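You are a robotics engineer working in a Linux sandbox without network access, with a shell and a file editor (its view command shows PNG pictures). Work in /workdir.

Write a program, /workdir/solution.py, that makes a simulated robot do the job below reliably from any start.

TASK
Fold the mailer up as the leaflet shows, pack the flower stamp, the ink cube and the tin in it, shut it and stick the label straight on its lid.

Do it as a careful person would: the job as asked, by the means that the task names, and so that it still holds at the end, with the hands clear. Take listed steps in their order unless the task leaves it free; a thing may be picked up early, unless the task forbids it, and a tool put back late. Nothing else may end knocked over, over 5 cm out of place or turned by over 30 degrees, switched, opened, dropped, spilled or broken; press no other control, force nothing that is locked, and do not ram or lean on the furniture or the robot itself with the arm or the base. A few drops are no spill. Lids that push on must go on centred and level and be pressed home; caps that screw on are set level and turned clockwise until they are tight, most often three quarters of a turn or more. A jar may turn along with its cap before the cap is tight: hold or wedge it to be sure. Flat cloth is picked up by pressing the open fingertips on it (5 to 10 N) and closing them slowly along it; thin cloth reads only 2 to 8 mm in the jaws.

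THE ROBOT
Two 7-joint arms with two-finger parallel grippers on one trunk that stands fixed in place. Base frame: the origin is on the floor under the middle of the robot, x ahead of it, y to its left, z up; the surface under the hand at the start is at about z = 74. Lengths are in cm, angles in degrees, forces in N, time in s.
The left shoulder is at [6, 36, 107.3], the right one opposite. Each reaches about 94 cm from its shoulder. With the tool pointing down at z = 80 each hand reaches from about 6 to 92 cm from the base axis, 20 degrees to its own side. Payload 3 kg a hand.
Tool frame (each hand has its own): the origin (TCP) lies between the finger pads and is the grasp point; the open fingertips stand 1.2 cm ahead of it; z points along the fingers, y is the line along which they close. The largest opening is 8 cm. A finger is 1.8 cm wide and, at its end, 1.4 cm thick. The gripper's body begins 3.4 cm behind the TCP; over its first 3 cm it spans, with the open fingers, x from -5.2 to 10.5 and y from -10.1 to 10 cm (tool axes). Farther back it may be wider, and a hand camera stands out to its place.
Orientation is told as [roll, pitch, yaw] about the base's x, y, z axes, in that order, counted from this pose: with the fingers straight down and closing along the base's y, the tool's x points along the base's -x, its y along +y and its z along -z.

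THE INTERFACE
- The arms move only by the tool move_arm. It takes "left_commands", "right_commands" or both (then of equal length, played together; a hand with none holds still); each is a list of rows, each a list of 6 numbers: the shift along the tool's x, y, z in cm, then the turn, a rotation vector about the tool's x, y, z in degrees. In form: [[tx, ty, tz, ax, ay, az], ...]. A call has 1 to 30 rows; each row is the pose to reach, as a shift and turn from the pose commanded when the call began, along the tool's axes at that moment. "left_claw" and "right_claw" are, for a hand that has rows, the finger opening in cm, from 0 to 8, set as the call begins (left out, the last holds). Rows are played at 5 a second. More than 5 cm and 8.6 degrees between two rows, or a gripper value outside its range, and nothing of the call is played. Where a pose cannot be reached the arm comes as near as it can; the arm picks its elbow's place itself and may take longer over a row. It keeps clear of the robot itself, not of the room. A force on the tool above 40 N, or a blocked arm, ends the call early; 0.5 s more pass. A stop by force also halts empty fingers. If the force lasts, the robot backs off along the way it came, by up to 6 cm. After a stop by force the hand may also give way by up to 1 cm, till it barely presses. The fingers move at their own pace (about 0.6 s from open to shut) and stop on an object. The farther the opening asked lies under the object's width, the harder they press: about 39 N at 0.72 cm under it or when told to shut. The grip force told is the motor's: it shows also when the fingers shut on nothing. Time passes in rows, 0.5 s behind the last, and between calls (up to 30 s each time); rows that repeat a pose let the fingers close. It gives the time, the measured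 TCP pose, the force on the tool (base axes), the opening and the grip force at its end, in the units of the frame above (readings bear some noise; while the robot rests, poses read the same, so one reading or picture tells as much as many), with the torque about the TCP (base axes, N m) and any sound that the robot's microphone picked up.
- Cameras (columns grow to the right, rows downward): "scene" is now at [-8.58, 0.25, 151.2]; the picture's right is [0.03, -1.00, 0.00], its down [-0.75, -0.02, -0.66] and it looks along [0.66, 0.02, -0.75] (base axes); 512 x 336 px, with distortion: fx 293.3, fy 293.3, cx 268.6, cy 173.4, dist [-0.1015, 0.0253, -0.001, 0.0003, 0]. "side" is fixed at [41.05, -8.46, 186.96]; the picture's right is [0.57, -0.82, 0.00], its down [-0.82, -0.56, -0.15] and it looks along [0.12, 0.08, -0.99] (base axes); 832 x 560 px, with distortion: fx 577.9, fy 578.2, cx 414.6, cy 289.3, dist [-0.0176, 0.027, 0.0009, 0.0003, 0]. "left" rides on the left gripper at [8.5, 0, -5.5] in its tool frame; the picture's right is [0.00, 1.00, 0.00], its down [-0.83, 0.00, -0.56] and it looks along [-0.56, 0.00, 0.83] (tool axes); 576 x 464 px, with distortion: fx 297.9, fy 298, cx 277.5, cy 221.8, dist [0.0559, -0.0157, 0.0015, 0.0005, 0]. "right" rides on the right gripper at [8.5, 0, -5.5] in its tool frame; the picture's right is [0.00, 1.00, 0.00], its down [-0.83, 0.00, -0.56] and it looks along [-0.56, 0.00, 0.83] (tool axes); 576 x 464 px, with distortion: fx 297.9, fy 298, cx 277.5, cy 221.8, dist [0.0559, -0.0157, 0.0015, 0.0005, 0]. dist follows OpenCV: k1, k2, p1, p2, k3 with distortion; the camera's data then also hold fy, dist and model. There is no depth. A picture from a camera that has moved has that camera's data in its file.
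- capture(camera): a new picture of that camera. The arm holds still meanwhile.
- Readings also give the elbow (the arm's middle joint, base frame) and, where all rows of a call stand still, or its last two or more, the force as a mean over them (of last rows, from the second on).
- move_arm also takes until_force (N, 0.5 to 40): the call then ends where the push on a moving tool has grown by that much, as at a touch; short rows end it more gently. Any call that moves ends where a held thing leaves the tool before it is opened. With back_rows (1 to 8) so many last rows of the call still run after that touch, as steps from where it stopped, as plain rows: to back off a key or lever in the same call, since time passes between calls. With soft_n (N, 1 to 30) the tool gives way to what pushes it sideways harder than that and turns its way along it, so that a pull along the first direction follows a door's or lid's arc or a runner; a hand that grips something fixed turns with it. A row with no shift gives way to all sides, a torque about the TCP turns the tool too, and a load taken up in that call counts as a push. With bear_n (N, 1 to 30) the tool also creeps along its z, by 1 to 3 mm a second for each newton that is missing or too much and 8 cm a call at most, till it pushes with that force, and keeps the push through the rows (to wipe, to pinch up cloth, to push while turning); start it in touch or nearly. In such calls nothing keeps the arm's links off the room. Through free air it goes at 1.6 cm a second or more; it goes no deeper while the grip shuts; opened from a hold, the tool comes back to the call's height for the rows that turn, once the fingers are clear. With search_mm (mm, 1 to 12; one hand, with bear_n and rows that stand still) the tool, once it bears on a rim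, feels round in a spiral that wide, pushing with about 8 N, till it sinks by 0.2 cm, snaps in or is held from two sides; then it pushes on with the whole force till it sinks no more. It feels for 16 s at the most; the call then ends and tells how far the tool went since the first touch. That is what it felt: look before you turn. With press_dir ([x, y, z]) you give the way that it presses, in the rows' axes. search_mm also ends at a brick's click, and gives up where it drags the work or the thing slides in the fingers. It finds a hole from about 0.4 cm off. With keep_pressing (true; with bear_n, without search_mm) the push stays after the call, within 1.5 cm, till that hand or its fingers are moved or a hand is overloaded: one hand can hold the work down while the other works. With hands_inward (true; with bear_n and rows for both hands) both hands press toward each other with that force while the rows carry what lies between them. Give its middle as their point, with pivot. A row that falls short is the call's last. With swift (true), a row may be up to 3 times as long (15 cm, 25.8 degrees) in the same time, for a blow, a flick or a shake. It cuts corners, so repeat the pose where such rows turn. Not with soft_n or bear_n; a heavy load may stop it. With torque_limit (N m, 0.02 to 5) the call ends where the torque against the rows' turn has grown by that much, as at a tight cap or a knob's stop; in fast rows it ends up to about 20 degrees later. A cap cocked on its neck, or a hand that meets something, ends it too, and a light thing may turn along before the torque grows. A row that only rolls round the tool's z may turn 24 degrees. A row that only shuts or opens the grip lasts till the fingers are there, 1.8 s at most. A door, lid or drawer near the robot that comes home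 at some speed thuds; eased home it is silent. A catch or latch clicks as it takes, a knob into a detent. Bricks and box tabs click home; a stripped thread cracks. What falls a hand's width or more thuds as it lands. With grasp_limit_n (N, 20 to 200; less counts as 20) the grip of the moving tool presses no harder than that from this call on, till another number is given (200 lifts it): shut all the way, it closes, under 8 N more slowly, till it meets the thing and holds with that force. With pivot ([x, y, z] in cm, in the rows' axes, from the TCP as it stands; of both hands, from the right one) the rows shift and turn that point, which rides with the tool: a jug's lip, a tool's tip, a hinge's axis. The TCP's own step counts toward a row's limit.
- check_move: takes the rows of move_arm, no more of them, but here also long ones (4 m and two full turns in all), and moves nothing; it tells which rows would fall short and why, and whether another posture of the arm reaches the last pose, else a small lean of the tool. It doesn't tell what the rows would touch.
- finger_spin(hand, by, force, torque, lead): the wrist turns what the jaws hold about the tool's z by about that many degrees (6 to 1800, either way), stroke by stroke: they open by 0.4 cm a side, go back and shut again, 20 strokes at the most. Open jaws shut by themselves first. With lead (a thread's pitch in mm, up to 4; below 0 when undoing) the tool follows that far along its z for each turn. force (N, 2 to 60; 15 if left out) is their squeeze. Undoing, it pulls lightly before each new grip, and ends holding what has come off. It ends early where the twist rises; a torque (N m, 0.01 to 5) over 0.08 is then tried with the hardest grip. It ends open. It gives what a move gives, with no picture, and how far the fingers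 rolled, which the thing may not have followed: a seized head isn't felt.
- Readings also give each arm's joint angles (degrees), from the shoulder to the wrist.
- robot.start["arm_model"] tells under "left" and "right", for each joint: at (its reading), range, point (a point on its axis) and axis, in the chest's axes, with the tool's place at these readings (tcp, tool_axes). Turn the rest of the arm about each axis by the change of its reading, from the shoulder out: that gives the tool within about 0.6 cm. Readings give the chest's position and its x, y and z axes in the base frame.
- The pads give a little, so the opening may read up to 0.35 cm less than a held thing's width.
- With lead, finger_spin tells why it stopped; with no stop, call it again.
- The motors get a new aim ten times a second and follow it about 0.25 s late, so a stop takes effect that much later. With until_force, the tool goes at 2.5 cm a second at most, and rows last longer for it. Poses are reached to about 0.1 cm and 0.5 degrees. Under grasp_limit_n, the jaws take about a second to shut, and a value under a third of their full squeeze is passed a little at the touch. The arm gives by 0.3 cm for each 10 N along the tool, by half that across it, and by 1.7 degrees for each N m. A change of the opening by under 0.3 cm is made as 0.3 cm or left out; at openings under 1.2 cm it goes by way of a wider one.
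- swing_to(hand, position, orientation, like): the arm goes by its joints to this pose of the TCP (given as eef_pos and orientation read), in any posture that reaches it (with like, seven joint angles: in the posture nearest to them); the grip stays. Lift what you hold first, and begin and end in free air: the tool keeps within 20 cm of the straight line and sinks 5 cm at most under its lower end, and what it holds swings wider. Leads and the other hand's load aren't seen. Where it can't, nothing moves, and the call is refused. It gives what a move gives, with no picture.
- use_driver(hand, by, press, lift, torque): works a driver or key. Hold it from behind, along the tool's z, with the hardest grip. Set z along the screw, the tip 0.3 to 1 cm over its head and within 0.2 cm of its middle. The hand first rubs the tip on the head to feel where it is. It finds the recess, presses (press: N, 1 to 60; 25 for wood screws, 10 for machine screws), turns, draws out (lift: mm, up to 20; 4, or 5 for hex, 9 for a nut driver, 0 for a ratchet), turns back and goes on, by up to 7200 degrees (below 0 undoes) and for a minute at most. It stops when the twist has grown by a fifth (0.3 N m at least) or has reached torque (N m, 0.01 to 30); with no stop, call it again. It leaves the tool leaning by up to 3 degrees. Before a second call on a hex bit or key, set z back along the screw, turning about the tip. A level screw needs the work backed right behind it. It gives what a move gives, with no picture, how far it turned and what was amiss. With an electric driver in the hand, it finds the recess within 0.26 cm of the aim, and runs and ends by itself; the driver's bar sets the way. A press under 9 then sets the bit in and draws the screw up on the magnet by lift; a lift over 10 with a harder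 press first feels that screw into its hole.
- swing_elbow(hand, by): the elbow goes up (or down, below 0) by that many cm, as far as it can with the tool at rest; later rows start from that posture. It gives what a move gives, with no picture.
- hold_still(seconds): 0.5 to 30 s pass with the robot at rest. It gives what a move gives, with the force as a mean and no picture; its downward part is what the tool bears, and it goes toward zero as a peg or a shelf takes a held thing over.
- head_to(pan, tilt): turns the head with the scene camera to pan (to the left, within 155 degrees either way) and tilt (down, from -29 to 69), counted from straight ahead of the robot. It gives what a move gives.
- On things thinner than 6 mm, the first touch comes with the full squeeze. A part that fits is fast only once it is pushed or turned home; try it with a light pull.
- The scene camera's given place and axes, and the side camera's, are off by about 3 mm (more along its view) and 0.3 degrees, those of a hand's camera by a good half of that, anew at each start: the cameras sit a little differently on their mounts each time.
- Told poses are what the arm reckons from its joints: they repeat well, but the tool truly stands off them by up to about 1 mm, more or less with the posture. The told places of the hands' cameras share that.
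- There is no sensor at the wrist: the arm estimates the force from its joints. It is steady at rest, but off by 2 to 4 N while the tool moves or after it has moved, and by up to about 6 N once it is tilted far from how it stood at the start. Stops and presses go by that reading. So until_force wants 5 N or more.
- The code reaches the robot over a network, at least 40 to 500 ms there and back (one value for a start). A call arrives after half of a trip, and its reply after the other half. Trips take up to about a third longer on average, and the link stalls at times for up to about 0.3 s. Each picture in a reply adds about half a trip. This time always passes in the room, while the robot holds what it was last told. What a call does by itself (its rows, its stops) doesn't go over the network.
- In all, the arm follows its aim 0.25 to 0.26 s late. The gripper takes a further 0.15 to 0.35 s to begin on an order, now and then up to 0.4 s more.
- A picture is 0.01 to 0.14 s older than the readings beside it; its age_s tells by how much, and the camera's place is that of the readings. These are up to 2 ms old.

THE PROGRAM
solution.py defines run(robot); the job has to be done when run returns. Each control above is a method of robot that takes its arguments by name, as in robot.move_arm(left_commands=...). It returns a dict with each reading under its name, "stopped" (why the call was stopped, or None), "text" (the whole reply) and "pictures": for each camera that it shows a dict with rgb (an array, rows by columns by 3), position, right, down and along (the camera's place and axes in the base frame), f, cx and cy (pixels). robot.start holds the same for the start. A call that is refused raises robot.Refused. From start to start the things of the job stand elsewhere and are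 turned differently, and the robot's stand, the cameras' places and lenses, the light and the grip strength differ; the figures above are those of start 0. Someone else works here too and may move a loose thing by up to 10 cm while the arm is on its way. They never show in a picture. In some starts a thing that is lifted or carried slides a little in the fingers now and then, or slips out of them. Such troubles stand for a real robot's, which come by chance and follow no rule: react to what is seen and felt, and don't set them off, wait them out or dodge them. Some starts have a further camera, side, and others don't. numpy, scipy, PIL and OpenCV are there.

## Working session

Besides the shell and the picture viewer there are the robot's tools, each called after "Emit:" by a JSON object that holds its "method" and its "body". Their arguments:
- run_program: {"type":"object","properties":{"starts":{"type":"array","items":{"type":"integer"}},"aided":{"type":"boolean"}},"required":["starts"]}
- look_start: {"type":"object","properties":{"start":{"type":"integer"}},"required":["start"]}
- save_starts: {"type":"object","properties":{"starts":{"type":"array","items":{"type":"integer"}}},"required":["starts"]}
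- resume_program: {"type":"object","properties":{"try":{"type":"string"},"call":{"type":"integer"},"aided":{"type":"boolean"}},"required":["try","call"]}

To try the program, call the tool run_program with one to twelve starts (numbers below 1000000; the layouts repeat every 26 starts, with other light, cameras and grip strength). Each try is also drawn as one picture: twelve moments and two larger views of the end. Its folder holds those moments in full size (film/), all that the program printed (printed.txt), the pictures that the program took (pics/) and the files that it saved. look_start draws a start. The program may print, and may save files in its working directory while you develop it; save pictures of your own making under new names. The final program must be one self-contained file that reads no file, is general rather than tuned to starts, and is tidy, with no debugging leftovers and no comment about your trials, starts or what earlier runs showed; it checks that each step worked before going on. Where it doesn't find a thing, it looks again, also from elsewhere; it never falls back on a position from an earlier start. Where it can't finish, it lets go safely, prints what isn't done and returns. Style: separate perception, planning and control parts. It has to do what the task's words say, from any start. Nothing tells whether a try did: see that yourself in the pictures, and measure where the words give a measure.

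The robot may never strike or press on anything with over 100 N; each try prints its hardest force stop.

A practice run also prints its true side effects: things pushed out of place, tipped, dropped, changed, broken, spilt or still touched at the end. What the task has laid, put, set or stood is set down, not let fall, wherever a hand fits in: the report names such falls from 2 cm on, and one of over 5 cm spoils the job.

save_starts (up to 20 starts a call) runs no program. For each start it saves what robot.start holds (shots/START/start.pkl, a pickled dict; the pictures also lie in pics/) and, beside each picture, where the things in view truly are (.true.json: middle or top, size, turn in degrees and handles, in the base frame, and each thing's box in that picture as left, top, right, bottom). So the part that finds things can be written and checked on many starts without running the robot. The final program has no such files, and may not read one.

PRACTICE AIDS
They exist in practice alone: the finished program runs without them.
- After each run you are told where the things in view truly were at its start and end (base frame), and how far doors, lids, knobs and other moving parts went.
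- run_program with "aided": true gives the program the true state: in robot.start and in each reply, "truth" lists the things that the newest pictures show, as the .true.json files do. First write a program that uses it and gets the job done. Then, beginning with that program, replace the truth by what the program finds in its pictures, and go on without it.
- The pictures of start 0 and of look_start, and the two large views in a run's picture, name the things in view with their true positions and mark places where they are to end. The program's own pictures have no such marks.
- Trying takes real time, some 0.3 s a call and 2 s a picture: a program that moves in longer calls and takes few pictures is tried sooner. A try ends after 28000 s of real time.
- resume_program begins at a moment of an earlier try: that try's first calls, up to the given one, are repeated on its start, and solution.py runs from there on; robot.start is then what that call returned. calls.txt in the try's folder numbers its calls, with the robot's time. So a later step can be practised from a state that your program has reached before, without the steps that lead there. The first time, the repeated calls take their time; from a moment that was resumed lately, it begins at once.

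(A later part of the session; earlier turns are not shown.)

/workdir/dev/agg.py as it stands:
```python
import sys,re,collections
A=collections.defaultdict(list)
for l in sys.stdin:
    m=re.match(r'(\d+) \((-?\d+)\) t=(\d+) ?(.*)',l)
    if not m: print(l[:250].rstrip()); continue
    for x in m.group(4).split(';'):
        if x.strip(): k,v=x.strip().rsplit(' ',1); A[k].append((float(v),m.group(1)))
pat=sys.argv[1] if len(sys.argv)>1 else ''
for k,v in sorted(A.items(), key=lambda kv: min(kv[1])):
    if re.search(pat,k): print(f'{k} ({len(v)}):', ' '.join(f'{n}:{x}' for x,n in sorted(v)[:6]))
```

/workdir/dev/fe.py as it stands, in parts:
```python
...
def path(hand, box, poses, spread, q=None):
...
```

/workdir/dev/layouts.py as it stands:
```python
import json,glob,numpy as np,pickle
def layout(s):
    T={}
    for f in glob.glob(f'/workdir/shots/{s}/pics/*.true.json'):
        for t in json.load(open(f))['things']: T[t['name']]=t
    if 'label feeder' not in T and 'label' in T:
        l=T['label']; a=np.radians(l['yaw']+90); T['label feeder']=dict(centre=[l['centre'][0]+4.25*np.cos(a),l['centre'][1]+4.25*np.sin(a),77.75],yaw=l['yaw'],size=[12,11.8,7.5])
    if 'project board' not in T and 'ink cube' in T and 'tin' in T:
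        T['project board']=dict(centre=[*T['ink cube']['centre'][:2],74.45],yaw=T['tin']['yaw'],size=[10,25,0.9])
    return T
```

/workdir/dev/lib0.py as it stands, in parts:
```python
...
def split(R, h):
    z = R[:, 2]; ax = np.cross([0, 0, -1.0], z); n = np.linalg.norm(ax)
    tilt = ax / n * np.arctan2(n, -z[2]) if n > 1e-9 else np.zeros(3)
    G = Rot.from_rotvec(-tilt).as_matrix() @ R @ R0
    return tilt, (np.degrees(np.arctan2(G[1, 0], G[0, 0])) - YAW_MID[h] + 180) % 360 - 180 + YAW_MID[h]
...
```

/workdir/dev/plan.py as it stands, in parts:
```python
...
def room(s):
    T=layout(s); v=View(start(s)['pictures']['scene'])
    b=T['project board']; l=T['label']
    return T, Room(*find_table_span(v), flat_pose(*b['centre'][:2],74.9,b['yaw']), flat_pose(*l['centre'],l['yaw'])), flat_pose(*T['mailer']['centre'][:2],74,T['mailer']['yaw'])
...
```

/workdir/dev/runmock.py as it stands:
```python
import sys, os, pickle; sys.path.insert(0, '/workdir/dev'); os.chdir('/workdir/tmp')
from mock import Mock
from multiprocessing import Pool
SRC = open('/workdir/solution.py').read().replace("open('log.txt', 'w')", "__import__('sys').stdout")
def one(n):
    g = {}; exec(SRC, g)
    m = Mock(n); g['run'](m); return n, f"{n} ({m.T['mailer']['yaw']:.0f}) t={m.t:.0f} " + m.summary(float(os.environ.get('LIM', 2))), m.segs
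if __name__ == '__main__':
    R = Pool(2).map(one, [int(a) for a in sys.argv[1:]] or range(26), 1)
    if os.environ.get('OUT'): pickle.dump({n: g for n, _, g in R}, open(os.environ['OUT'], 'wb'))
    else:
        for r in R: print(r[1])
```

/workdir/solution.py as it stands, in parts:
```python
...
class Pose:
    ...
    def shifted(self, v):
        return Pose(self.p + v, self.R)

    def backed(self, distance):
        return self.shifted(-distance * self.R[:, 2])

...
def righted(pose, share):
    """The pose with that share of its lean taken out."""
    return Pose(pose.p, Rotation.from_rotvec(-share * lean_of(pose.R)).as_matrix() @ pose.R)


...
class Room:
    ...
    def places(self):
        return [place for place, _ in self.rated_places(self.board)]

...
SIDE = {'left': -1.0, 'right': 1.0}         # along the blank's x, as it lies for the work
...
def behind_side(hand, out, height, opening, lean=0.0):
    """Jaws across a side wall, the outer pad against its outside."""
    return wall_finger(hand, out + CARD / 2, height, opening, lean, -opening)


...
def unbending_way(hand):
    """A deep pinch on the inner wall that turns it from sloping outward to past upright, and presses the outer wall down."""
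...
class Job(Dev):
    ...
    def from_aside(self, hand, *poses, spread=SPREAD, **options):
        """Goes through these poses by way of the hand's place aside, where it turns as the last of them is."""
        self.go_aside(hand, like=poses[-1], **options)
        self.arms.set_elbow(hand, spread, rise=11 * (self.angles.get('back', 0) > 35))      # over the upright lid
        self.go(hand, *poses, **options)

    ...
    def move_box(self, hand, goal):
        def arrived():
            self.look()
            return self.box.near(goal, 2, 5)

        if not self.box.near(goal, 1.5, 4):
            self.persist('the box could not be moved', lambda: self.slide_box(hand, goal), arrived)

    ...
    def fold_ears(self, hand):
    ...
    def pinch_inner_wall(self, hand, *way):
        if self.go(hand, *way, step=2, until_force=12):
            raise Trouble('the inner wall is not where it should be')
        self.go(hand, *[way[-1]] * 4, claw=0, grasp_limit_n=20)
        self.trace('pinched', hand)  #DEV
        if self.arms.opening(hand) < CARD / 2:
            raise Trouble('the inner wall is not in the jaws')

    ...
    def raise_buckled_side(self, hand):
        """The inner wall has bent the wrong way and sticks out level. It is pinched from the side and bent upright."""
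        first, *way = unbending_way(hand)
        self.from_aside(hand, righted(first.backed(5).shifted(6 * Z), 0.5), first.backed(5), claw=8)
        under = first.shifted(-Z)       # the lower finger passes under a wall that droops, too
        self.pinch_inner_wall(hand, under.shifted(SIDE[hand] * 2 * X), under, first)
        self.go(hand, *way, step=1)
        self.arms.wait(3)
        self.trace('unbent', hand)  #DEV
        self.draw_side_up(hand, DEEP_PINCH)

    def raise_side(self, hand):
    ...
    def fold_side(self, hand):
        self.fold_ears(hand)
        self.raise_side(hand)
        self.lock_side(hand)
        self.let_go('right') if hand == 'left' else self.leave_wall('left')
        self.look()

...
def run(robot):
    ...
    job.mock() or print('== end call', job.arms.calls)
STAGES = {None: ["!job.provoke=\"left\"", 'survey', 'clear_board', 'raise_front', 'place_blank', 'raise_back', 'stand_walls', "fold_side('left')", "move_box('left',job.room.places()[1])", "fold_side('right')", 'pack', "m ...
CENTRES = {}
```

```bash
cd /workdir; grep -n "board" dev/mock.py | head -8 | cut -c1-220; ./build all; sed -i 's/STAGES = {None: \[/STAGES = {None: ["!job.provoke=\\"left\\"", /' solution.py; cp solution.py tmp/b.py
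for v in "0 0" "0 1.5" "0.4 1.5" "0.4 2"; do set -- $v; sed "s/under = first.shifted(-Z)/under = first.shifted(-$1 * Z)/; s/under.shifted(SIDE\[hand\] \* 2 \* X)/under.shifted(SIDE[hand] * $2 * X)/" tmp/b.py > solution.py; echo "== $v"; OMP_NUM_THREADS=1 LIM=0.3 python3 dev/runmock.py 2 5 8 12 17 20 | python3 dev/agg.py | grep -v FOLD; done
```

```text
55:                for n, top in (('label feeder', 81.6), ('project board', 76.7)):
79:            for n in ('project board', 'tin', 'ink cube', 'flower stamp'): s.T[n]['centre'] = list(np.add(s.T[n]['centre'], d))
107:        return '; '.join(f'{t}:{w} {v:.1f}' for (t, w), v in s.worst.items() if v < lim and 'tip' not in w and not ('board' in w and (t in ('hover', 'gripped', '') or 'board slid' in t)) and not ('feeder' in w and t 
== 0 0
front ear back:l.speed (1): 20:-4.8
inner up:l.board (1): 8:-0.3
pinched:r.j7 (1): 12:0.0
pinched:l.board (1): 8:-0.0
to pinch:r.j7 (1): 12:0.1
== 0 1.5
front ear back:l.speed (1): 20:-4.8
inner up:l.board (4): 8:-1.0 20:-0.4 2:-0.1 5:-0.1
pinched:r.j7 (1): 12:0.0
pinched:l.board (1): 8:-0.0
to pinch:r.j7 (1): 12:0.1
== 0.4 1.5
front ear back:l.speed (1): 20:-4.8
inner up:l.board (4): 8:-1.4 2:-0.5 20:-0.5 5:-0.5
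pinched:r.j7 (1): 12:0.0
pinched:l.board (1): 8:-0.0
to pinch:r.j7 (1): 12:0.1
== 0.4 2
front ear back:l.speed (1): 20:-4.8
inner up:l.board (4): 8:-1.4 20:-0.7 5:-0.6 2:-0.5
pinched:r.j7 (1): 12:0.0
pinched:l.board (1): 8:-0.0
to pinch:r.j7 (1): 12:0.1
```

```bash
cd /workdir; python3 - <<'E'
import sys,re; sys.path.insert(0,'dev'); from sub import sub
sub('e_job', """        first, *way = unbending_way(hand)
        self.from_aside(hand, righted(first.backed(5).shifted(6 * Z), 0.5), first.backed(5), claw=8)
        under = first.shifted(-Z)       # the lower finger passes under a wall that droops, too
        self.pinch_inner_wall(hand, under.shifted(SIDE[hand] * 2 * X), under, first)
""", """        first, *way = unbending_way(hand)
        beside, under = behind_side(hand, 21.2, 1.6, 8, 30), behind_side(hand, 19.4, 1.6, 8, 33)
        self.from_aside(hand, righted(beside.backed(5).shifted(6 * Z), 0.5), beside.backed(5), claw=8)
        self.pinch_inner_wall(hand, beside, under, first)
""")
E
./build all; sed -i 's/STAGES = {None: \[/STAGES = {None: ["!job.provoke=\\"left\\"", /' solution.py;  OMP_NUM_THREADS=1 LIM=0.3 python3 dev/runmock.py 2 5 8 12 | python3 dev/agg.py | grep -v FOLD
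python3 - <<'E'
import subprocess
pre="survey clear_board raise_front place_blank raise_back stand_walls".split()
subprocess.run(['./build','!job.peek=1',*pre,"fold_ears('left')","raise_side('left')",'@2,5,17','!job.peek=1;job.provoke="left"',*pre,"fold_side('left')",'@8','!job.peek=1;job.provoke="right"',*pre,"fold_side('left')","move_box('left',job.room.places()[1])","fold_side('right')"])
E
tail -2 solution.py | cut -c1-700
```

```text
inner up:l.board (3): 8:-0.3 2:-0.2 5:-0.0
pinched:r.j7 (1): 12:0.0
pinched:l.board (1): 8:-0.0
to pinch:r.j7 (1): 12:0.1
STAGES = {None: ['!job.peek=1', 'survey', 'clear_board', 'raise_front', 'place_blank', 'raise_back', 'stand_walls', "fold_ears('left')", "raise_side('left')"], 2: ['!job.peek=1;job.provoke="left"', 'survey', 'clear_board', 'raise_front', 'place_blank', 'raise_back', 'stand_walls', "fold_side('left')"], 5: ['!job.peek=1;job.provoke="left"', 'survey', 'clear_board', 'raise_front', 'place_blank', 'raise_back', 'stand_walls', "fold_side('left')"], 17: ['!job.peek=1;job.provoke="left"', 'survey', 'clear_board', 'raise_front', 'place_blank', 'raise_back', 'stand_walls', "fold_side('left')"], 8: ['!job.peek=1;job.provoke="right"', 'survey', 'clear_board', 'raise_front', 'place_blank', 'raise_back',
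CENTRES = {2: [51.3, 3.3, -80.0], 5: [54.8, -21.4, -13.0], 17: [56.3, 11.9, -147.0], 8: [49.5, -3.4, -72.0]}
```

Emit:
{"method": "run_program", "body": {"starts": [5228,5231,5234,5238], "aided": true}}

```text
start 5228: the program ran to its end; ended at 468 s after 214 calls; force stops 0; side effects: none; picture: runs/081_start5228/film.png
truly, at the start (base frame, cm): mailer middle [51.3, 3.3, 74.1], turned -80.0 degrees; flower stamp middle [45.3, 31.3, 75.8], turned 120.0 degrees; mailer inside top [51.7, 3.4, 74.2], turned -80.0 degrees; ink cube middle [52.7, 35.0, 75.8], turned 110.0 degrees; tin middle [60.1, 38.7, 75.7], turned 116.0 degrees; label middle [61.3, -33.6, 81.5], turned -73.0 degrees; project board middle [52.7, 35.0, 74.4], turned 116.0 degrees; mailer left inner wall middle [48.2, 21.4, 74.1], turned to 0.0 degrees (shut 90.0, open 0.0); mailer left wall top middle [48.8, 18.1, 74.1], turned to 0.0 degrees (shut 90.0, open 0.0); mailer right front ear middle [44.5, -8.9, 74.1], turned to -0.0 degrees (shut 90.0, open 0.0); mailer right outer wall middle [53.3, -8.2, 74.1], turned to -0.0 degrees (shut 90.0, open 0.0); mailer left back ear middle [58.1, 15.6, 74.1], turned to 0.0 degrees (shut 90.0, open 0.0); mailer left outer wall middle [49.3, 14.8, 74.1], turned to -0.0 degrees (shut 90.0, open 0.0); mailer right wall top middle [53.8, -11.5, 74.1], turned to 0.0 degrees (shut 90.0, open 0.0); mailer right inner wall middle [54.4, -14.7, 74.1], turned to 0.0 degrees (shut 90.0, open 0.0); mailer front wall middle [42.5, 1.8, 74.1], turned to 0.0 degrees (shut 90.0, open 0.0)
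truly, at the end (base frame, cm): mailer middle [47.5, -3.2, 74.1], turned -90.0 degrees; flower stamp middle [45.3, 31.3, 75.8], turned 120.0 degrees; mailer inside top [47.9, -3.2, 74.2], turned -90.0 degrees; ink cube middle [52.7, 35.0, 75.8], turned 110.0 degrees; tin middle [60.1, 38.7, 75.7], turned 116.0 degrees; label middle [61.3, -33.6, 81.5], turned -73.0 degrees; mailer left lid wing middle [53.8, 6.9, 86.2], turned to 1.3 degrees (shut 90.0, open 0.0); mailer right lid wing middle [54.0, -13.3, 86.2], turned to 0.0 degrees (shut 90.0, open 0.0); project board middle [52.7, 35.0, 74.4], turned 116.0 degrees; mailer right inner wall middle [47.6, -21.5, 74.1], turned to 0.8 degrees (shut 90.0, open 0.0); label feeder middle [65.5, -32.4, 77.7], turned -73.0 degrees; mailer left wall top middle [47.4, 5.1, 80.3], turned to 90.5 degrees (shut 90.0, open 0.0); mailer right wall top middle [47.5, -18.3, 74.1], turned to -0.8 degrees (shut 90.0, open 0.0); mailer right back ear middle [53.6, -14.1, 77.0], turned to -0.8 degrees (shut 90.0, open 0.0); mailer right front ear middle [41.5, -14.2, 77.0], turned to -0.8 degrees (shut 90.0, open 0.0); mailer left outer wall middle [47.4, 5.4, 77.2], turned to 89.5 degrees (shut 90.0, open 0.0)
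truly, parts that move: mailer left inner wall turns from 90 (shut) to 0 (open) degrees: 0 at the start, 0 to 134.8 on the way, 88.8 at the end; mailer left wall top turns from 90 (shut) to 0 (open) degrees: 0 at the start, -1.1 to 91.7 on the way, 90.5 at the end; mailer right front ear turns from 90 (shut) to 0 (open) degrees: -0 at the start, -10.5 to -0 on the way, -0.8 at the end; mailer right outer wall turns from 90 (shut) to 0 (open) degrees: -0 at the start, -4.4 to 0.1 on the way, 0.1 at the end; mailer left back ear turns from 90 (shut) to 0 (open) degrees: 0 at the start, -10.9 to 149.7 on the way, 89.5 at the end; mailer left outer wall turns from 90 (shut) to 0 (open) degrees: -0 at the start, -1 to 90.5 on the way, 89.5 at the end; mailer right wall top turns from 90 (shut) to 0 (open) degrees: 0 at the start, -1 to 1.3 on the way, -0.8 at the end; mailer right inner wall turns from 90 (shut) to 0 (open) degrees: 0 at the start, 0 to 2 on the way, 0.8 at the end

start 5231: the program ran to its end; ended at 420 s after 190 calls; force stops 0; side effects: none; picture: runs/081_start5231/film.png
truly, at the start (base frame, cm): mailer middle [54.8, -21.5, 74.1], turned -13.0 degrees; flower stamp middle [63.0, 15.7, 75.8], turned -111.0 degrees; mailer inside top [54.9, -21.1, 74.2], turned -13.0 degrees; ink cube middle [55.5, 19.2, 75.8], turned -121.0 degrees; tin middle [47.9, 22.7, 75.7], turned -115.0 degrees; label middle [59.8, -49.3, 81.5], turned -66.0 degrees; mailer tuck flap middle [60.8, 4.2, 74.1], turned to -0.0 degrees (shut 90.0, open 0.0); project board middle [55.5, 19.2, 74.4], turned -115.0 degrees; mailer front wall middle [52.7, -30.1, 74.1], turned to 0.0 degrees (shut 90.0, open 0.0); mailer left lid wing middle [49.0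, -1.7, 74.1], turned to 0.0 degrees (shut 90.0, open 0.0); mailer lid middle [58.8, -4.1, 74.1], turned to 0.0 degrees (shut 90.0, open 0.0); mailer left front ear middle [42.1, -27.5, 74.1], turned to -0.0 degrees (shut 90.0, open 0.0); mailer left outer wall middle [43.4, -18.8, 74.1], turned to -0.0 degrees (shut 90.0, open 0.0); mailer back wall middle [56.8, -12.7, 74.1], turned to -0.0 degrees (shut 90.0, open 0.0); mailer right front ear middle [63.4, -32.5, 74.1], turned to -0.0 degrees (shut 90.0, open 0.0); mailer left wall top middle [40.1, -18.0, 74.1], turned to 0.0 degrees (shut 90.0, open 0.0)
truly, at the end (base frame, cm): mailer middle [46.5, -11.0, 74.1], turned -89.0 degrees; flower stamp middle [63.0, 15.7, 75.8], turned -111.0 degrees; mailer inside top [46.9, -11.0, 74.2], turned -89.0 degrees; ink cube middle [55.5, 19.2, 75.8], turned -121.0 degrees; tin middle [47.9, 22.7, 75.7], turned -115.0 degrees; label middle [59.8, -49.3, 81.5], turned -66.0 degrees; mailer left lid wing middle [52.6, -0.8, 86.2], turned to 1.3 degrees (shut 90.0, open 0.0); mailer right lid wing middle [53.0, -20.9, 86.2], turned to 0.2 degrees (shut 90.0, open 0.0); project board middle [55.5, 19.2, 74.4], turned -115.0 degrees; mailer right inner wall middle [46.9, -29.3, 74.1], turned to 0.8 degrees (shut 90.0, open 0.0); label feeder middle [63.7, -47.6, 77.7], turned -66.0 degrees; mailer right wall top middle [46.8, -26.0, 74.1], turned to -0.8 degrees (shut 90.0, open 0.0); mailer left wall top middle [46.3, -2.6, 80.3], turned to 88.4 degrees (shut 90.0, open 0.0); mailer right back ear middle [52.7, -21.8, 77.0], turned to -0.8 degrees (shut 90.0, open 0.0); mailer right front ear middle [40.7, -22.0, 77.0], turned to -0.7 degrees (shut 90.0, open 0.0); mailer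 left outer wall middle [46.3, -2.4, 77.2], turned to 89.5 degrees (shut 90.0, open 0.0)
truly, parts that move: mailer tuck flap turns from 90 (shut) to 0 (open) degrees: -0 at the start, -0 to 0.1 on the way, -0 at the end; mailer front wall turns from 90 (shut) to 0 (open) degrees: 0 at the start, 0 to 146.4 on the way, 87.2 at the end; mailer left lid wing turns from 90 (shut) to 0 (open) degrees: 0 at the start, 0 to 2.1 on the way, 1.3 at the end; mailer lid turns from 90 (shut) to 0 (open) degrees: 0 at the start, -0.8 to 2.4 on the way, 1 at the end; mailer left front ear turns from 90 (shut) to 0 (open) degrees: -0 at the start, -11.4 to 154.2 on the way, 89.5 at the end; mailer left outer wall turns from 90 (shut) to 0 (open) degrees: -0 at the start, -1 to 90.9 on the way, 89.5 at the end; mailer back wall turns from 90 (shut) to 0 (open) degrees: -0 at the start, -0 to 147.3 on the way, 87.1 at the end; mailer right front ear turns from 90 (shut) to 0 (open) degrees: -0 at the start, -11.4 to -0 on the way, -0.7 at the end

start 5234: the program ran to its end; ended at 669 s after 281 calls; force stops 0; side effects: none; picture: runs/081_start5234/film.png
truly, at the start (base frame, cm): mailer middle [49.5, -3.4, 74.1], turned -72.0 degrees; flower stamp middle [41.0, 23.3, 75.8], turned 99.0 degrees; mailer inside top [49.8, -3.3, 74.2], turned -72.0 degrees; ink cube middle [49.3, 24.0, 75.8], turned 89.0 degrees; tin middle [57.6, 24.7, 75.7], turned 95.0 degrees; label middle [58.1, -37.5, 81.5], turned -94.0 degrees; mailer right wall top middle [54.1, -17.7, 74.1], turned to 0.0 degrees (shut 90.0, open 0.0); mailer right outer wall middle [53.0, -14.6, 74.1], turned to -0.0 degrees (shut 90.0, open 0.0); mailer right front ear middle [44.4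, -16.5, 74.1], turned to -0.0 degrees (shut 90.0, open 0.0); mailer right inner wall middle [55.1, -20.9, 74.1], turned to 0.0 degrees (shut 90.0, open 0.0); project board middle [49.3, 24.0, 74.4], turned 95.0 degrees; mailer right back ear middle [61.2, -11.1, 74.1], turned to 0.0 degrees (shut 90.0, open 0.0); mailer front wall middle [41.0, -6.1, 74.1], turned to 0.0 degrees (shut 90.0, open 0.0); mailer back wall middle [58.0, -0.7, 74.1], turned to -0.0 degrees (shut 90.0, open 0.0); label feeder middle [62.4, -37.7, 77.7], turned -94.0 degrees; mailer left inner wall middle [43.9, 14.0, 74.1], turned to 0.0 degrees (shut 90.0, open 0.0)
truly, at the end (base frame, cm): mailer middle [47.1, 2.3, 74.1], turned -89.0 degrees; flower stamp middle [41.2, 26.9, 75.8], turned 99.0 degrees; mailer inside top [47.5, 2.3, 74.2], turned -89.0 degrees; ink cube middle [49.4, 27.7, 75.8], turned 89.0 degrees; tin middle [57.7, 28.5, 75.7], turned 95.0 degrees; label middle [58.1, -37.5, 81.5], turned -94.0 degrees; mailer left lid wing middle [53.1, 12.4, 86.2], turned to 1.1 degrees (shut 90.0, open 0.0); project board middle [49.4, 27.7, 74.4], turned 95.0 degrees; mailer right lid wing middle [53.4, -7.7, 86.2], turned to -0.8 degrees (shut 90.0, open 0.0); label feeder middle [62.4, -37.7, 77.7], turned -94.0 degrees; mailer right wall top middle [47.2, -6.1, 80.3], turned to 88.3 degrees (shut 90.0, open 0.0); mailer left wall top middle [47.0, 10.7, 80.3], turned to 87.0 degrees (shut 90.0, open 0.0); mailer right outer wall middle [47.2, -6.3, 77.2], turned to 89.6 degrees (shut 90.0, open 0.0); mailer left outer wall middle [47.0, 10.9, 77.2], turned to 89.6 degrees (shut 90.0, open 0.0); mailer right inner wall middle [47.2, -5.8, 77.3], turned to 91.0 degrees (shut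 90.0, open 0.0); mailer right back ear middle [50.5, -6.0, 77.1], turned to 89.5 degrees (shut 90.0, open 0.0)
truly, parts that move: mailer right wall top turns from 90 (shut) to 0 (open) degrees: 0 at the start, -2 to 89.5 on the way, 88.3 at the end; mailer right outer wall turns from 90 (shut) to 0 (open) degrees: -0 at the start, -1.4 to 90.4 on the way, 89.6 at the end; mailer right front ear turns from 90 (shut) to 0 (open) degrees: -0 at the start, -11.2 to 161.4 on the way, 89.5 at the end; mailer right inner wall turns from 90 (shut) to 0 (open) degrees: 0 at the start, -0.2 to 142.7 on the way, 91 at the end; mailer right back ear turns from 90 (shut) to 0 (open) degrees: 0 at the start, -16.9 to 155.3 on the way, 89.5 at the end; mailer front wall turns from 90 (shut) to 0 (open) degrees: 0 at the start, 0 to 146.3 on the way, 89.3 at the end; mailer back wall turns from 90 (shut) to 0 (open) degrees: -0 at the start, -0 to 148.1 on the way, 89.1 at the end; mailer left inner wall turns from 90 (shut) to 0 (open) degrees: 0 at the start, 0 to 141.4 on the way, 92.4 at the end

start 5238: the program ran to its end; ended at 364 s after 137 calls; force stops 0; side effects: kit box right inner is still touched; picture: runs/081_start5238/film.png
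truly, at the start (base frame, cm): mailer middle [49.5, 3.7, 74.1], turned 138.0 degrees; flower stamp middle [53.2, 31.7, 75.8], turned 64.0 degrees; mailer inside top [49.2, 3.4, 74.2], turned 138.0 degrees; ink cube middle [60.3, 27.5, 75.8], turned 54.0 degrees; tin middle [67.5, 23.3, 75.7], turned 60.0 degrees; label middle [53.0, -34.8, 81.5], turned -59.0 degrees; mailer left inner wall middle [63.2, -8.5, 74.1], turned to 0.0 degrees (shut 90.0, open 0.0); mailer left wall top middle [60.7, -6.3, 74.1], turned to 0.0 degrees (shut 90.0, open 0.0); mailer left outer wall middle [58.2, -4.1, 74.1], turned to -0.0 degrees (shut 90.0, open 0.0); mailer left back ear middle [51.8, -10.2, 74.1], turned to 0.0 degrees (shut 90.0, open 0.0); mailer left front ear middle [63.5, 3.0, 74.1], turned to -0.0 degrees (shut 90.0, open 0.0); label feeder middle [56.7, -32.6, 77.7], turned -59.0 degrees; mailer left lid wing middle [45.1, -16.4, 74.1], turned to 0.0 degrees (shut 90.0, open 0.0); leaflet middle [88.0, -1.5, 87.3], turned -88.0 degrees; mailer right front ear middle [47.1, 17.5, 74.1], turned to -0.0 degrees (shut 90.0, open 0.0); mailer back wall middle [43.6, -3.0, 74.1], turned to -0.0 degrees (shut 90.0, open 0.0)
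truly, at the end (base frame, cm): mailer middle [46.7, -0.4, 74.1], turned -89.0 degrees; flower stamp middle [53.2, 31.7, 75.8], turned 64.0 degrees; mailer inside top [47.1, -0.4, 74.2], turned -89.0 degrees; ink cube middle [60.3, 27.5, 75.8], turned 54.0 degrees; tin middle [67.5, 23.3, 75.7], turned 60.0 degrees; label middle [53.0, -34.8, 81.5], turned -59.0 degrees; mailer right wall top middle [47.0, -15.4, 74.1], turned to -0.9 degrees (shut 90.0, open 0.0); mailer right inner wall middle [47.1, -18.7, 74.1], turned to 1.0 degrees (shut 90.0, open 0.0); mailer right outer wall middle [47.0, -12.1, 74.1], turned to -0.0 degrees (shut 90.0, open 0.0); mailer left inner wall middle [46.4, 12.2, 81.9], turned to 53.8 degrees (shut 90.0, open 0.0); mailer right front ear middle [40.9, -11.5, 77.0], turned to -0.8 degrees (shut 90.0, open 0.0); mailer right back ear middle [53.3, -11.2, 77.0], turned to -0.8 degrees (shut 90.0, open 0.0); mailer left wall top middle [46.4, 12.7, 78.8], turned to 1.1 degrees (shut 90.0, open 0.0); mailer left lid wing middle [53.9, 9.9, 86.1], turned to 1.4 degrees (shut 90.0, open 0.0); mailer left outer wall middle [46.5, 10.4, 76.4], turned to 46.2 degrees (shut 90.0, open 0.0); mailer left front ear middle [43.1, 7.8, 77.2], turned to 91.4 degrees (shut 90.0, open 0.0)
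truly, parts that move: mailer left inner wall turns from 90 (shut) to 0 (open) degrees: 0 at the start, 0 to 120.7 on the way, 53.8 at the end; mailer left wall top turns from 90 (shut) to 0 (open) degrees: 0 at the start, -3.5 to 11.2 on the way, 1.1 at the end; mailer left outer wall turns from 90 (shut) to 0 (open) degrees: -0 at the start, -0.7 to 87.2 on the way, 46.2 at the end; mailer left back ear turns from 90 (shut) to 0 (open) degrees: 0 at the start, -9.3 to 151.7 on the way, 89.6 at the end; mailer left front ear turns from 90 (shut) to 0 (open) degrees: -0 at the start, -12.6 to 155.3 on the way, 91.4 at the end; mailer left lid wing turns from 90 (shut) to 0 (open) degrees: 0 at the start, 0 to 2.2 on the way, 1.4 at the end; mailer right front ear turns from 90 (shut) to 0 (open) degrees: -0 at the start, -12.6 to -0 on the way, -0.8 at the end; mailer back wall turns from 90 (shut) to 0 (open) degrees: -0 at the start, -0 to 145 on the way, 81.9 at the end
```

```bash
cd /workdir; for s in 5228 5231 5234 5238; do echo "-- $s"; W=210 ./L2 081 $s "ears done" | grep -v "mismatch\|swung\|elbow\|squeeze\|ear\b\|ears\|rocked" | cut -c1-190 | head -44; done
```

```text
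-- 5228
   look 15 err [-0.05  0.07] -0.1 B=84/83/88/89
329 edge beyond 0.15 floor 0.04: f~83 b~85 (47.4,-3.1,0.1 -89 0) | l p=[-22.54  -0.96   1.22] F=[-8.   1.5  1.2] w=0.0 H=21 q=[-55  62  64 138 -88  53  77]
332 straight: f~83 b~85 (47.4,-3.1,0.1 -89 0) Lo=7 Lt=11 Li=11 Lbe=88 | l p=[-21.81  -0.97   4.96] F=[-3.1  2.5  1. ] w=0.0 H=21 q=[-58  60  70 140 -83  55  76]
335 provoked: f~85 b~81 (47.5,-3.3,0.1 -90 0) Lbe=88 | l p=[-20.69  -0.94   3.23] F=[0.1 4.5 0.7] w=0.0 H=22 q=[-54  61  67 138 -85  54  78]
339 64: f~87 b~79 (47.4,-3.3,0.1 -90 0) Lbe=88 | l p=[-18.86  -1.03   6.62] F=[-1.1  1.9  0.8] w=0.0 H=22 q=[-54  60  73 139 -80  57  78]
   likeliest [91.84 72.7  62.15 59.7 ]
341 behind: f~87 b~79 (47.4,-3.3,0.1 -90 0) | l p=[-22.97  -1.08   2.11] F=[-3.3  1.8  0.1] w=0.0 H=22 q=[-57  62  66 139 -88  54  76]
347 over, felt -0.02: f~87 b~79 (47.4,-3.3,0.1 -90 0) Lbe=88 | l p=[-13.15  -1.     5.32] F=[-1.1  2.4  1.1] w=0.0 H=22 q=[-44  63  70 133 -81  58  83]
348 inner up: f~87 b~79 (47.4,-3.3,0.1 -90 0) | l p=[-18.13  -1.09   9.81] F=[-0.1  2.1 -1.3] w=0.0 H=22 q=[-56  58  78 139 -76  59  77]
354 pinched: f~87 b~79 (47.4,-3.3,0.1 -90 0) Lbe=88 | l p=[-15.18  -0.99   5.55] F=[0.6 2.9 0.3] w=0.0 H=22 q=[-47  62  71 135 -81  57  81]
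   TROUBLE ['persist', 'attempt', 'raise_by_inner_wall', 'pinch_inner_wall', '<run_path>.Trouble: the inner wall is not in the jaws'] [[-47, 62, 71, 135, -81, 57, 81], [-62, 66, 63, 139, -89
   look 17 err [-0.1   0.08] 0.8 B=84/83 Li=3/1 Lo=-0/-0
   RETRY the left side did not rise
384 edge beyond 0.05 floor 0.02: f~87 b~81 (47.4,-3.3,0.1 -90 0) | l p=[-22.58  -0.96   1.19] F=[-8.4  3.   1.6] w=0.0 H=20 q=[-56  65  66 138 -90  56  77]
389 64: f~87 b~81 (47.4,-3.3,0.1 -90 0) Lt=14 Li=52 Lbe=88 | l p=[-18.98  -0.94   6.58] F=[-1.   2.8  0.5] w=0.0 H=20 q=[-55  63  74 138 -82  59  77]
   likeliest [76.32 58.89 67.42 72.74]
391 behind: f~87 b~81 (47.4,-3.3,0.1 -90 0) Lt=3 Li=24 | l p=[-23.18  -1.02   2.11] F=[0.5 1.8 1.9] w=0.0 H=20 q=[-58  64  67 139 -89  57  77]
397 over, felt -0.06: f~87 b~79 (47.4,-3.2,0.1 -90 0) Lo=3 Lt=12 Li=119 Lbe=88 | l p=[-13.25  -1.     5.23] F=[-0.7  1.6  0.4] w=0.0 H=20 q=[-44  66  71 133 -83  61  83]
399 inner up: f~87 b~79 (47.4,-3.2,0.1 -90 0) Lt=3 Li=65 | l p=[-18.19  -1.09   9.7 ] F=[-0.9  2.6  0. ] w=0.0 H=20 q=[-57  61  79 139 -78  62  78]
405 pinched: f~87 b~79 (47.4,-3.2,0.1 -90 0) Lt=6 Li=83 Lbe=88 | l p=[-15.25  -1.07   5.49] F=[ 2.4  2.4 -0.3] w=0.16 H=20 q=[-48  65  72 135 -84  60  82]
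412 88: f~85 b~81 (47.5,-3.2,0.1 -90 0) Lo=87 Li=23 | l p=[-7.22 -1.11 11.75] F=[-1.5  1.5  9.6] w=0.19 H=20 q=[-26  58  76 120 -68  81  85]
   off l c183 [-0.1  -0.14  0.28] 0.3 [-26  58  76 120 -68  81  85]
416 free: f~85 b~81 (47.5,-3.2,0.1 -90 0) Lo=45 Lt=3 Li=53 | l p=[-17.4   -1.11  13.28] F=[0.1 0.5 0.7] w=4.77 H=21 q=[-69  72  81 144 -79  52  70]
422 raised 90: f~85 b~81 (47.5,-3.2,0.1 -90 0) Lt=4 Li=63 | l p=[-7.49 -1.02  7.8 ] F=[-3.1  2.3 -0.8] w=5.09 H=20 q=[-52  78  64 135 -89  24  75]
425 upright: (47.5,-3.2,0.1 -90 0) F=86 Lt=9 Li=103 | l p=[-6.2  -1.03  6.16] F=[-1.1  3.5  1.1] w=5.09 H=20 q=[-31  62  69 125 -76  58  86]
426 down: (47.5,-3.2,0.1 -90 0) F=86 Lt=10 Li=112 | l p=[-6.14 -0.97  4.98] F=[0.6 1.1 1.3] w=5.09 H=20 q=[-30  63  67 125 -78  57  86]
   >> 430.6 c194 ['stopped in row 1 (left hand): the held thing left the tool; ']
433 rolled: f~85 b~81 (47.5,-3.2,0.1 -90 0) Lt=48 Li=128 | l p=[-8.21 -1.05  3.64] F=[3.6 3.8 0.5] w=0.99 H=20 q=[-32  62  66 127 -80  55  86]
436 pressed: f~85 b~81 (47.5,-3.2,0.1 -90 0) Lt=75 Li=101 | l p=[-8.16 -1.01  3.04] F=[-3.3 -0.8 19.6] w=1.02 H=21 q=[-31  63  65 126 -80  55  86]
   >> 442.0 c200 ['stopped in row 16 (left hand): the held thing left the tool; ']
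   >> 448.9 c204 ['heard: click, click']
465 released: (47.5,-3.2,0.1 -90 0) F=87 B=87 | l p=[-29.05   0.91  21.98] F=[ 0.8  1.6 -1.1] w=3.04 H=21 q=[-84  57 101 143 -60  69  56]
   look 19 err [-0.07  0.08] 0.3 B=88/87
== end call 214
-- 5231
   look 14 err [0.03 0.05] 0.3 B=86/85/89/90
295 edge beyond 0.05 floor 0.13: f~85 b~85 (46.6,-10.9,0.1 -89 0) | l p=[-22.61  -0.86   1.25] F=[-9.7 -0.3  1.1] w=0.0 H=22 q=[-41  62  63 134 -85  53  85]
298 straight: f~87 b~83 (46.5,-10.9,0.1 -89 0) Lo=6 Lt=12 Li=12 | l p=[-21.82  -0.95   5.04] F=[-3.4  2.  -0.2] w=0.0 H=22 q=[-44  59  69 135 -80  55  84]
301 provoked: f~87 b~83 (46.5,-11.0,0.1 -89 0) | l p=[-20.77  -1.07   3.2 ] F=[-0.7  1.3  0.7] w=0.0 H=21 q=[-40  61  66 133 -82  54  86]
305 64: f~87 b~83 (46.5,-11.0,0.1 -89 0) | l p=[-18.95  -1.     6.72] F=[-2.3  1.4 -0.2] w=0.0 H=21 q=[-40  59  71 133 -77  56  85]
   likeliest [86.24 65.89 58.41 55.78]
307 behind: f~87 b~83 (46.5,-11.0,0.1 -89 0)  | l p=[-23.1   -1.     2.23] F=[-0.2  0.1  0.5] w=0.0 H=21 q=[-43  61  65 135 -84  53  85]
313 over, felt -0.09: f~87 b~83 (46.5,-11.0,0.1 -89 0) | l p=[-13.21  -1.02   5.33] F=[-2.3  0.2 -0.5] w=0.0 H=21 q=[-30  63  68 126 -78  58  89]
314 inner up: f~87 b~83 (46.5,-11.0,0.1 -89 0) | l p=[-18.11  -1.05   9.82] F=[ 2.4  0.2 -0.1] w=0.0 H=20 q=[-42  58  76 133 -74  59  84]
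322 pinched: f~87 b~83 (46.5,-11.0,0.1 -89 0) | l p=[-15.18  -1.05   5.52] F=[-0.1  1.5 -0.8] w=0.0 H=21 q=[-33  61  69 128 -78  57  88]
   TROUBLE ['persist', 'attempt', 'raise_by_inner_wall', 'pinch_inner_wall', '<run_path>.Trouble: the inner wall is not in the jaws'] [[-33, 61, 69, 128, -78, 57, 88], [-74, 63, 62, 143, -87
   look 16 err [ 0.09 -0.01] 0.4 B=86/85 Li=0/0 Lo=1/-0
   RETRY the left side did not rise
348 edge beyond -0.10 floor 0.01: f~87 b~83 (46.5,-11.0,0.1 -89 0)  | l p=[-22.72  -0.93   1.22] F=[-9.2  1.8  1.2] w=0.0 H=20 q=[-42  64  64 134 -87  55  86]
353 64: f~87 b~83 (46.5,-11.0,0.1 -89 0) Lt=14 Li=53 | l p=[-19.12  -0.97   6.64] F=[-3.   3.8  0.7] w=0.0 H=20 q=[-41  61  72 133 -79  58  86]
   likeliest [73.55 55.53 60.5  66.16]
355 behind: f~85 b~83 (46.5,-11.0,0.1 -89 0) Lt=2 Li=24 | l p=[-23.27  -1.06   2.04] F=[-0.4  1.9  0.6] w=0.0 H=20 q=[-44  63  66 135 -86  55  85]
361 over, felt -0.20: f~85 b~83 (46.5,-11.0,0.1 -89 0) Lo=4 Lt=12 Li=120 | l p=[-13.36  -1.03   5.18] F=[-1.7  1.4  0.3] w=0.0 H=20 q=[-30  65  69 126 -79  60  89]
363 inner up: f~85 b~83 (46.5,-11.0,0.1 -89 0) Lt=3 Li=65 | l p=[-18.19  -0.9    9.67] F=[0.6 0.9 0.2] w=0.0 H=20 q=[-42  61  76 133 -75  61  84]
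372 pinched: f~87 b~83 (46.5,-11.0,0.1 -89 0) Lt=5 Li=83 | l p=[-15.24  -0.97   5.38] F=[1.9 1.4 0.3] w=0.18 H=20 q=[-34  64  70 128 -80  59  88]
379 88: f~87 b~83 (46.5,-11.0,0.1 -89 0) Lo=87 Li=22 | l p=[-7.33 -1.02 11.68] F=[-0.3  0.7  8.1] w=0.18 H=20 q=[-12  60  72 109 -65  82  88]
384 free: f~87 b~83 (46.5,-11.0,0.1 -89 0) Lo=45 Lt=3 Li=53 | l p=[-17.46  -0.94  13.27] F=[-1.6 -3.3 -0.2] w=4.84 H=20 q=[-55  68  80 139 -79  47  80]
389 raised 90: f~87 b~83 (46.5,-10.9,0.1 -89 0) Lt=4 Li=63 Lfe=93 Lbe=92 | l p=[-7.48 -0.94  7.73] F=[-5.7 -2.9  0.4] w=4.84 H=20 q=[-40  81  66 128 -96  25  87]
392 upright: (46.5,-10.9,0.1 -89 0) F=86 Lt=9 Li=104 | l p=[-6.14 -1.02  6.11] F=[-1.8  0.2 -0.4] w=4.86 H=20 q=[-19  67  69 116 -76  62  90]
393 down: (46.5,-10.9,0.1 -89 0) F=86 Lt=10 Li=112 Lfe=98 Lbe=96 | l p=[-6.15 -1.01  5.01] F=[-2.1 -0.3  2.2] w=4.86 H=20 q=[-18  67  68 116 -77  61  90]
399 rolled: f~87 b~83 (46.5,-11.0,0.1 -89 0) Lt=49 Li=127 | l p=[-8.18 -1.02  3.5 ] F=[ 0.3  0.5 -0.5] w=0.81 H=20 q=[-21  67  66 118 -79  59  91]
403 pressed: f~87 b~83 (46.5,-11.0,0.1 -89 0) Lt=60 Li=116 | l p=[-8.17 -0.98  3.12] F=[-5.2 -1.5 19.9] w=0.86 H=19 q=[-20  67  66 118 -80  59  91]
   >> 408.3 c182 ['heard: click, click']
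417 released: (46.5,-11.0,0.1 -89 0) F=87 B=87 | l p=[-29.     2.16  21.92] F=[1.1 2.2 0.8] w=3.04 H=20 q=[-69  59  98 138 -62  72  67]
   look 18 err [0.   0.02] 0.2/87
== end call 190
-- 5234
   look 16 err [ 0.09 -0.09] 0.2 B=88/86/88/91
345 edge beyond 0.05 floor 0.07: f~85 (47.9,-4.3,0.1 -89 0) Rbe=-4 | l p=[-22.63  -0.91   1.29] F=[-8.6 -1.7  0.4] w=0.0 H=21 q=[-53  62  64 137 -87  53  78]
350 64: f~85 (47.9,-4.3,0.1 -89 0) Lt=6 Li=60 Lbe=88 Rbe=-4 | l p=[-19.05  -0.9    6.8 ] F=[-4.6 -0.8  5.1] w=0.0 H=21 q=[-52  59  72 137 -79  57  78]
   likeliest [73.09 55.45 63.9  69.66]
353 behind: f~87 (47.8,-4.3,0.1 -89 0) Li=29 Rbe=-4 | l p=[-23.17  -0.99   2.14] F=[-1.1 -1.5  1. ] w=0.0 H=21 q=[-55  62  66 138 -87  53  78]
359 over, felt -0.11: f~87 (47.8,-4.3,0.1 -89 0) Lo=4 Lt=10 Li=121 Lbe=88 Rbe=-4 | l p=[-13.24  -0.96   5.36] F=[-1.1 -1.8 -0.1] w=0.0 H=21 q=[-41  63  70 131 -80  58  84]
361 inner up: f~87 (47.8,-4.3,0.1 -89 0) Li=66 Rbe=-4 | l p=[-18.1   -1.01   9.83] F=[-0.6 -1.6  0.1] w=0.0 H=21 q=[-54  58  77 138 -75  59  78]
370 pinched: f~85 (47.9,-4.3,0.1 -89 0) Lt=4 Li=85 Lbe=88 Rbe=-4 | l p=[-15.21  -0.99   5.58] F=[-1.   1.1  0.6] w=0.17 H=22 q=[-45  61  70 134 -81  57  82]
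377 88: f~85 (47.9,-4.3,0.1 -89 0) Lo=87 Lt=-3 Li=25 Rbe=-4 | l p=[-7.25 -1.01 11.79] F=[-1.3 -0.5  6.9] w=0.17 H=22 q=[-23  56  74 118 -66  79  85]
   off l c151 [-0.05 -0.06  0.41] 0.6 [-23  56  74 118 -66  79  85]
382 free: f~85 (47.9,-4.3,0.1 -89 0) Lo=46 Li=55 Rbe=-4 | l p=[-17.42  -1.02  13.43] F=[-0.9 -2.5  1.5] w=4.79 H=22 q=[-66  68  81 143 -76  48  71]
387 raised 90: f~85 (47.9,-4.3,0.1 -89 0) Lt=2 Li=66 | l p=[-7.49 -0.96  7.88] F=[-2.  -2.2  1.3] w=5.1 H=21 q=[-52  81  66 133 -91  27  76]
390 upright: (47.9,-4.3,0.1 -89 0) F=86 Lt=7 Li=104 | l p=[-6.07 -1.01  6.25] F=[-1.6 -2.3  0.7] w=5.1 H=21 q=[-30  64  70 123 -77  60  87]
392 down: (47.9,-4.3,0.1 -89 0) F=86 Lt=8 Li=114 | l p=[-6.14 -0.92  5.03] F=[-1.  -2.4  1.9] w=5.1 H=21 q=[-29  66  69 123 -79  60  87]
   >> 397.2 c161 ['stopped in row 1 (left hand): the held thing left the tool; ']
400 rolled: f~85 (47.8,-4.3,0.1 -89 0) Lt=45 Li=129 Rbe=-4 | l p=[-8.14 -1.03  3.57] F=[ 1.1 -2.5  0.3] w=0.95 H=21 q=[-31  65  67 125 -81  58  87]
   >> 400.9 c164 ['stopped in row 4 (left hand): the held thing left the tool; ']
404 pressed: f~85 (47.8,-4.3,0.1 -89 0) Lt=75 Li=101 Rbe=-4 | l p=[-8.17 -0.95  3.11] F=[-2.5 -4.3 19.6] w=0.98 H=21 q=[-31  65  66 125 -82  57  87]
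   >> 409.8 c168 ['stopped in row 13 (left hand): the held thing left the tool; ']
   >> 412.0 c169 ['heard: click, click']
422 released: (47.8,-4.3,0.1 -89 0) F=87 B=87 Rbe=-4 | l p=[-28.95   0.99  22.13] F=[-0.5 -1.2  0.2] w=3.02 H=21 q=[-81  60 100 141 -63  73  60]
   look 18 err [ 0.   -0.02] -0.3/87
== move_box('left',job.room.place call 177
432 wall taken: (47.8,-4.2,0.1 -89 0) F=87 B=87 Li=92 | l p=[-8.37 -0.93  5.72] F=[-1.6 -2.4  1.4] w=0.64 q=[-32  62  69 126 -77  58  85]
438 slid: (46.9,2.5,0.1 -90 0) Lt=88 Li=92 | l p=[-28.91   1.15  22.17] F=[-1.8 -0.6 -0.3] w=4.03 q=[-92  59 102 144 -62  72  50]
   look 19 err [0.05 0.08] -0.4/87
== fold_side('right') call 184
450 wall held: (46.9,2.5,0.1 -90 0) F=87 B=87 Lt=88 Li=92 | l p=[-9.36 -3.65  7.27] F=[-1.5 -3.5 20.8] w=0.0 q=[-67  77  64 145 -88  29   0]
   look 20 err [0.02 0.01] -0.8 B=88/87/91/95
525 edge beyond 0.15 floor 0.08: (47.1,2.4,0.1 -89 0) Lt=87 Li=92 | r p=[22.59 -0.95  1.24] F=[ 9.6 -1.5  1.2] w=0.0 H=20 q=[-53  57  62 139 -86  49  75]
528 straight: (47.0,2.4,0.1 -90 0) Lt=87 Li=92 Ro=9 Rt=9 Ri=8 | r p=[21.81 -0.99  5.06] F=[ 1.1 -2.  -2.4] w=0.0 H=21 q=[-57  54  68 141 -80  50  73]
532 provoked: (47.0,2.5,0.1 -89 0) Lt=87 Li=92 | r p=[20.72 -0.94  3.19] F=[ 1.7 -1.6  2. ] w=0.0 H=21 q=[-53  56  65 139 -82  49  76]
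535 64: (47.0,2.5,0.1 -89 0) Lt=87 Li=92 | r p=[18.91 -0.98  6.68] F=[-0.3 -0.5 -0.4] w=0.0 H=20 q=[-54  54  71 140 -77  52  75]
   likeliest [84.06 64.24 54.   51.16]
538 behind: (47.1,2.5,0.1 -89 0) Lt=87 Li=92 | r p=[23.   -1.    2.18] F=[ 0.3 -1.8  0.6] w=0.0 H=21 q=[-55  56  63 140 -84  48  74]
544 over, felt 0.07: (47.1,2.4,0.1 -89 0) Lt=87 Li=92 Rfe=95 | r p=[13.15 -1.    5.29] F=[ 1.4 -1.2  1.4] w=0.0 H=20 q=[-42  57  68 134 -78  53  81]
546 inner up: (47.1,2.4,0.1 -89 0) Lt=87 Li=92 | r p=[18.09 -0.98  9.79] F=[-1.4 -1.2 -1.2] w=0.0 H=20 q=[-56  53  77 140 -73  54  74]
555 pinched: (47.1,2.4,0.1 -89 0) Lt=87 Li=92 Rfe=95 | r p=[15.18 -1.07  5.49] F=[-0.6 -0.3  0.6] w=0.0 H=21 q=[-46  56  68 136 -78  52  79]
   TROUBLE ['persist', 'attempt', 'raise_by_inner_wall', 'pinch_inner_wall', '<run_path>.Trouble: the inner wall is not in the jaws'] [[-67, 77, 64, 145, -88, 29, 0], [-46, 56, 68, 136, -78,
   look 22 err [ 0.02 -0.04] -0.4 B=88/87 Ri=6/-0 Ro=-2/-0
   RETRY the right side did not rise
574 wall held: (47.1,2.4,0.1 -89 0) B=88 Lt=87 Li=92 Rfe=95 | l p=[-9.24 -3.75  7.33] F=[-2.6 -3.9 21.4] w=0.0 q=[-67  78  64 145 -90  29   2]
588 edge beyond 0.05 floor 0.07: (47.1,2.4,0.1 -89 0) Lt=87 Li=92 | r p=[22.59 -0.94  1.29] F=[ 8.3 -1.8  0.5] w=0.0 H=21 q=[-55  60  63 139 -87  51  75]
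593 64: (47.1,2.5,0.1 -89 0) Lt=87 Li=92 Rt=9 Ri=56 | r p=[19.08 -0.9   6.77] F=[ 4.5 -0.1  4.9] w=0.0 H=21 q=[-55  57  72 139 -79  55  75]
-- 5238
   look 14 err [0.03 0.18] 0.8 B=80/82/90/92
== raise_side('left') call 115
327 edge beyond 0.05 floor 0.10: f~87 b~81 (46.7,-0.4,0.1 -89 0) | l p=[-22.64  -0.95   1.25] F=[-10.4  -0.4   1.3] w=0.0 H=20 q=[-60  62  65 141 -90  53  76]
332 64: f~87 b~81 (46.7,-0.4,0.1 -89 0) Lt=6 Li=60 | l p=[-19.04  -0.94   6.82] F=[-3.  -2.5  7. ] w=0.0 H=20 q=[-60  59  74 142 -81  57  77]
   likeliest [88.2  71.22 83.   89.1 ]
335 behind: f~87 b~81 (46.7,-0.4,0.1 -89 0) Li=29 | l p=[-23.15  -1.01   2.17] F=[ 1.9 -2.4  1.5] w=0.0 H=20 q=[-63  61  66 143 -89  54  75]
341 over, felt -0.12: f~87 b~81 (46.7,-0.4,0.1 -89 0) Lo=4 Lt=11 Li=121 | l p=[-13.24  -0.99   5.32] F=[-0.9 -1.3  1.7] w=0.0 H=20 q=[-49  63  71 137 -83  58  83]
343 inner up: f~87 b~81 (46.7,-0.4,0.1 -89 0) Li=66 | l p=[-18.11  -1.03   9.75] F=[ 1.7 -0.7  0.7] w=0.0 H=20 q=[-62  59  79 143 -77  60  76]
352 pinched: f~87 b~81 (46.7,-0.4,0.1 -89 0) Lt=4 Li=85 | l p=[-15.24  -1.03   5.49] F=[ 1.5 -1.2 -0.4] w=0.18 H=20 q=[-53  62  72 139 -83  57  81]
360 88: f~87 b~79 (46.7,-0.4,0.1 -89 0) Lo=87 Lt=-4 Li=25 | l p=[-7.29 -1.06 11.73] F=[ 0.  -3.2  7.9] w=0.18 H=20 q=[-31  55  76 125 -67  78  85]
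364 free: f~87 b~79 (46.7,-0.4,0.1 -89 0) Lo=46 Li=54 | l p=[-17.41  -1.05  13.34] F=[ 1.6 -2.5  0.9] w=4.84 H=22 q=[-75  70  82 147 -77  50  68]
== end call 137
```

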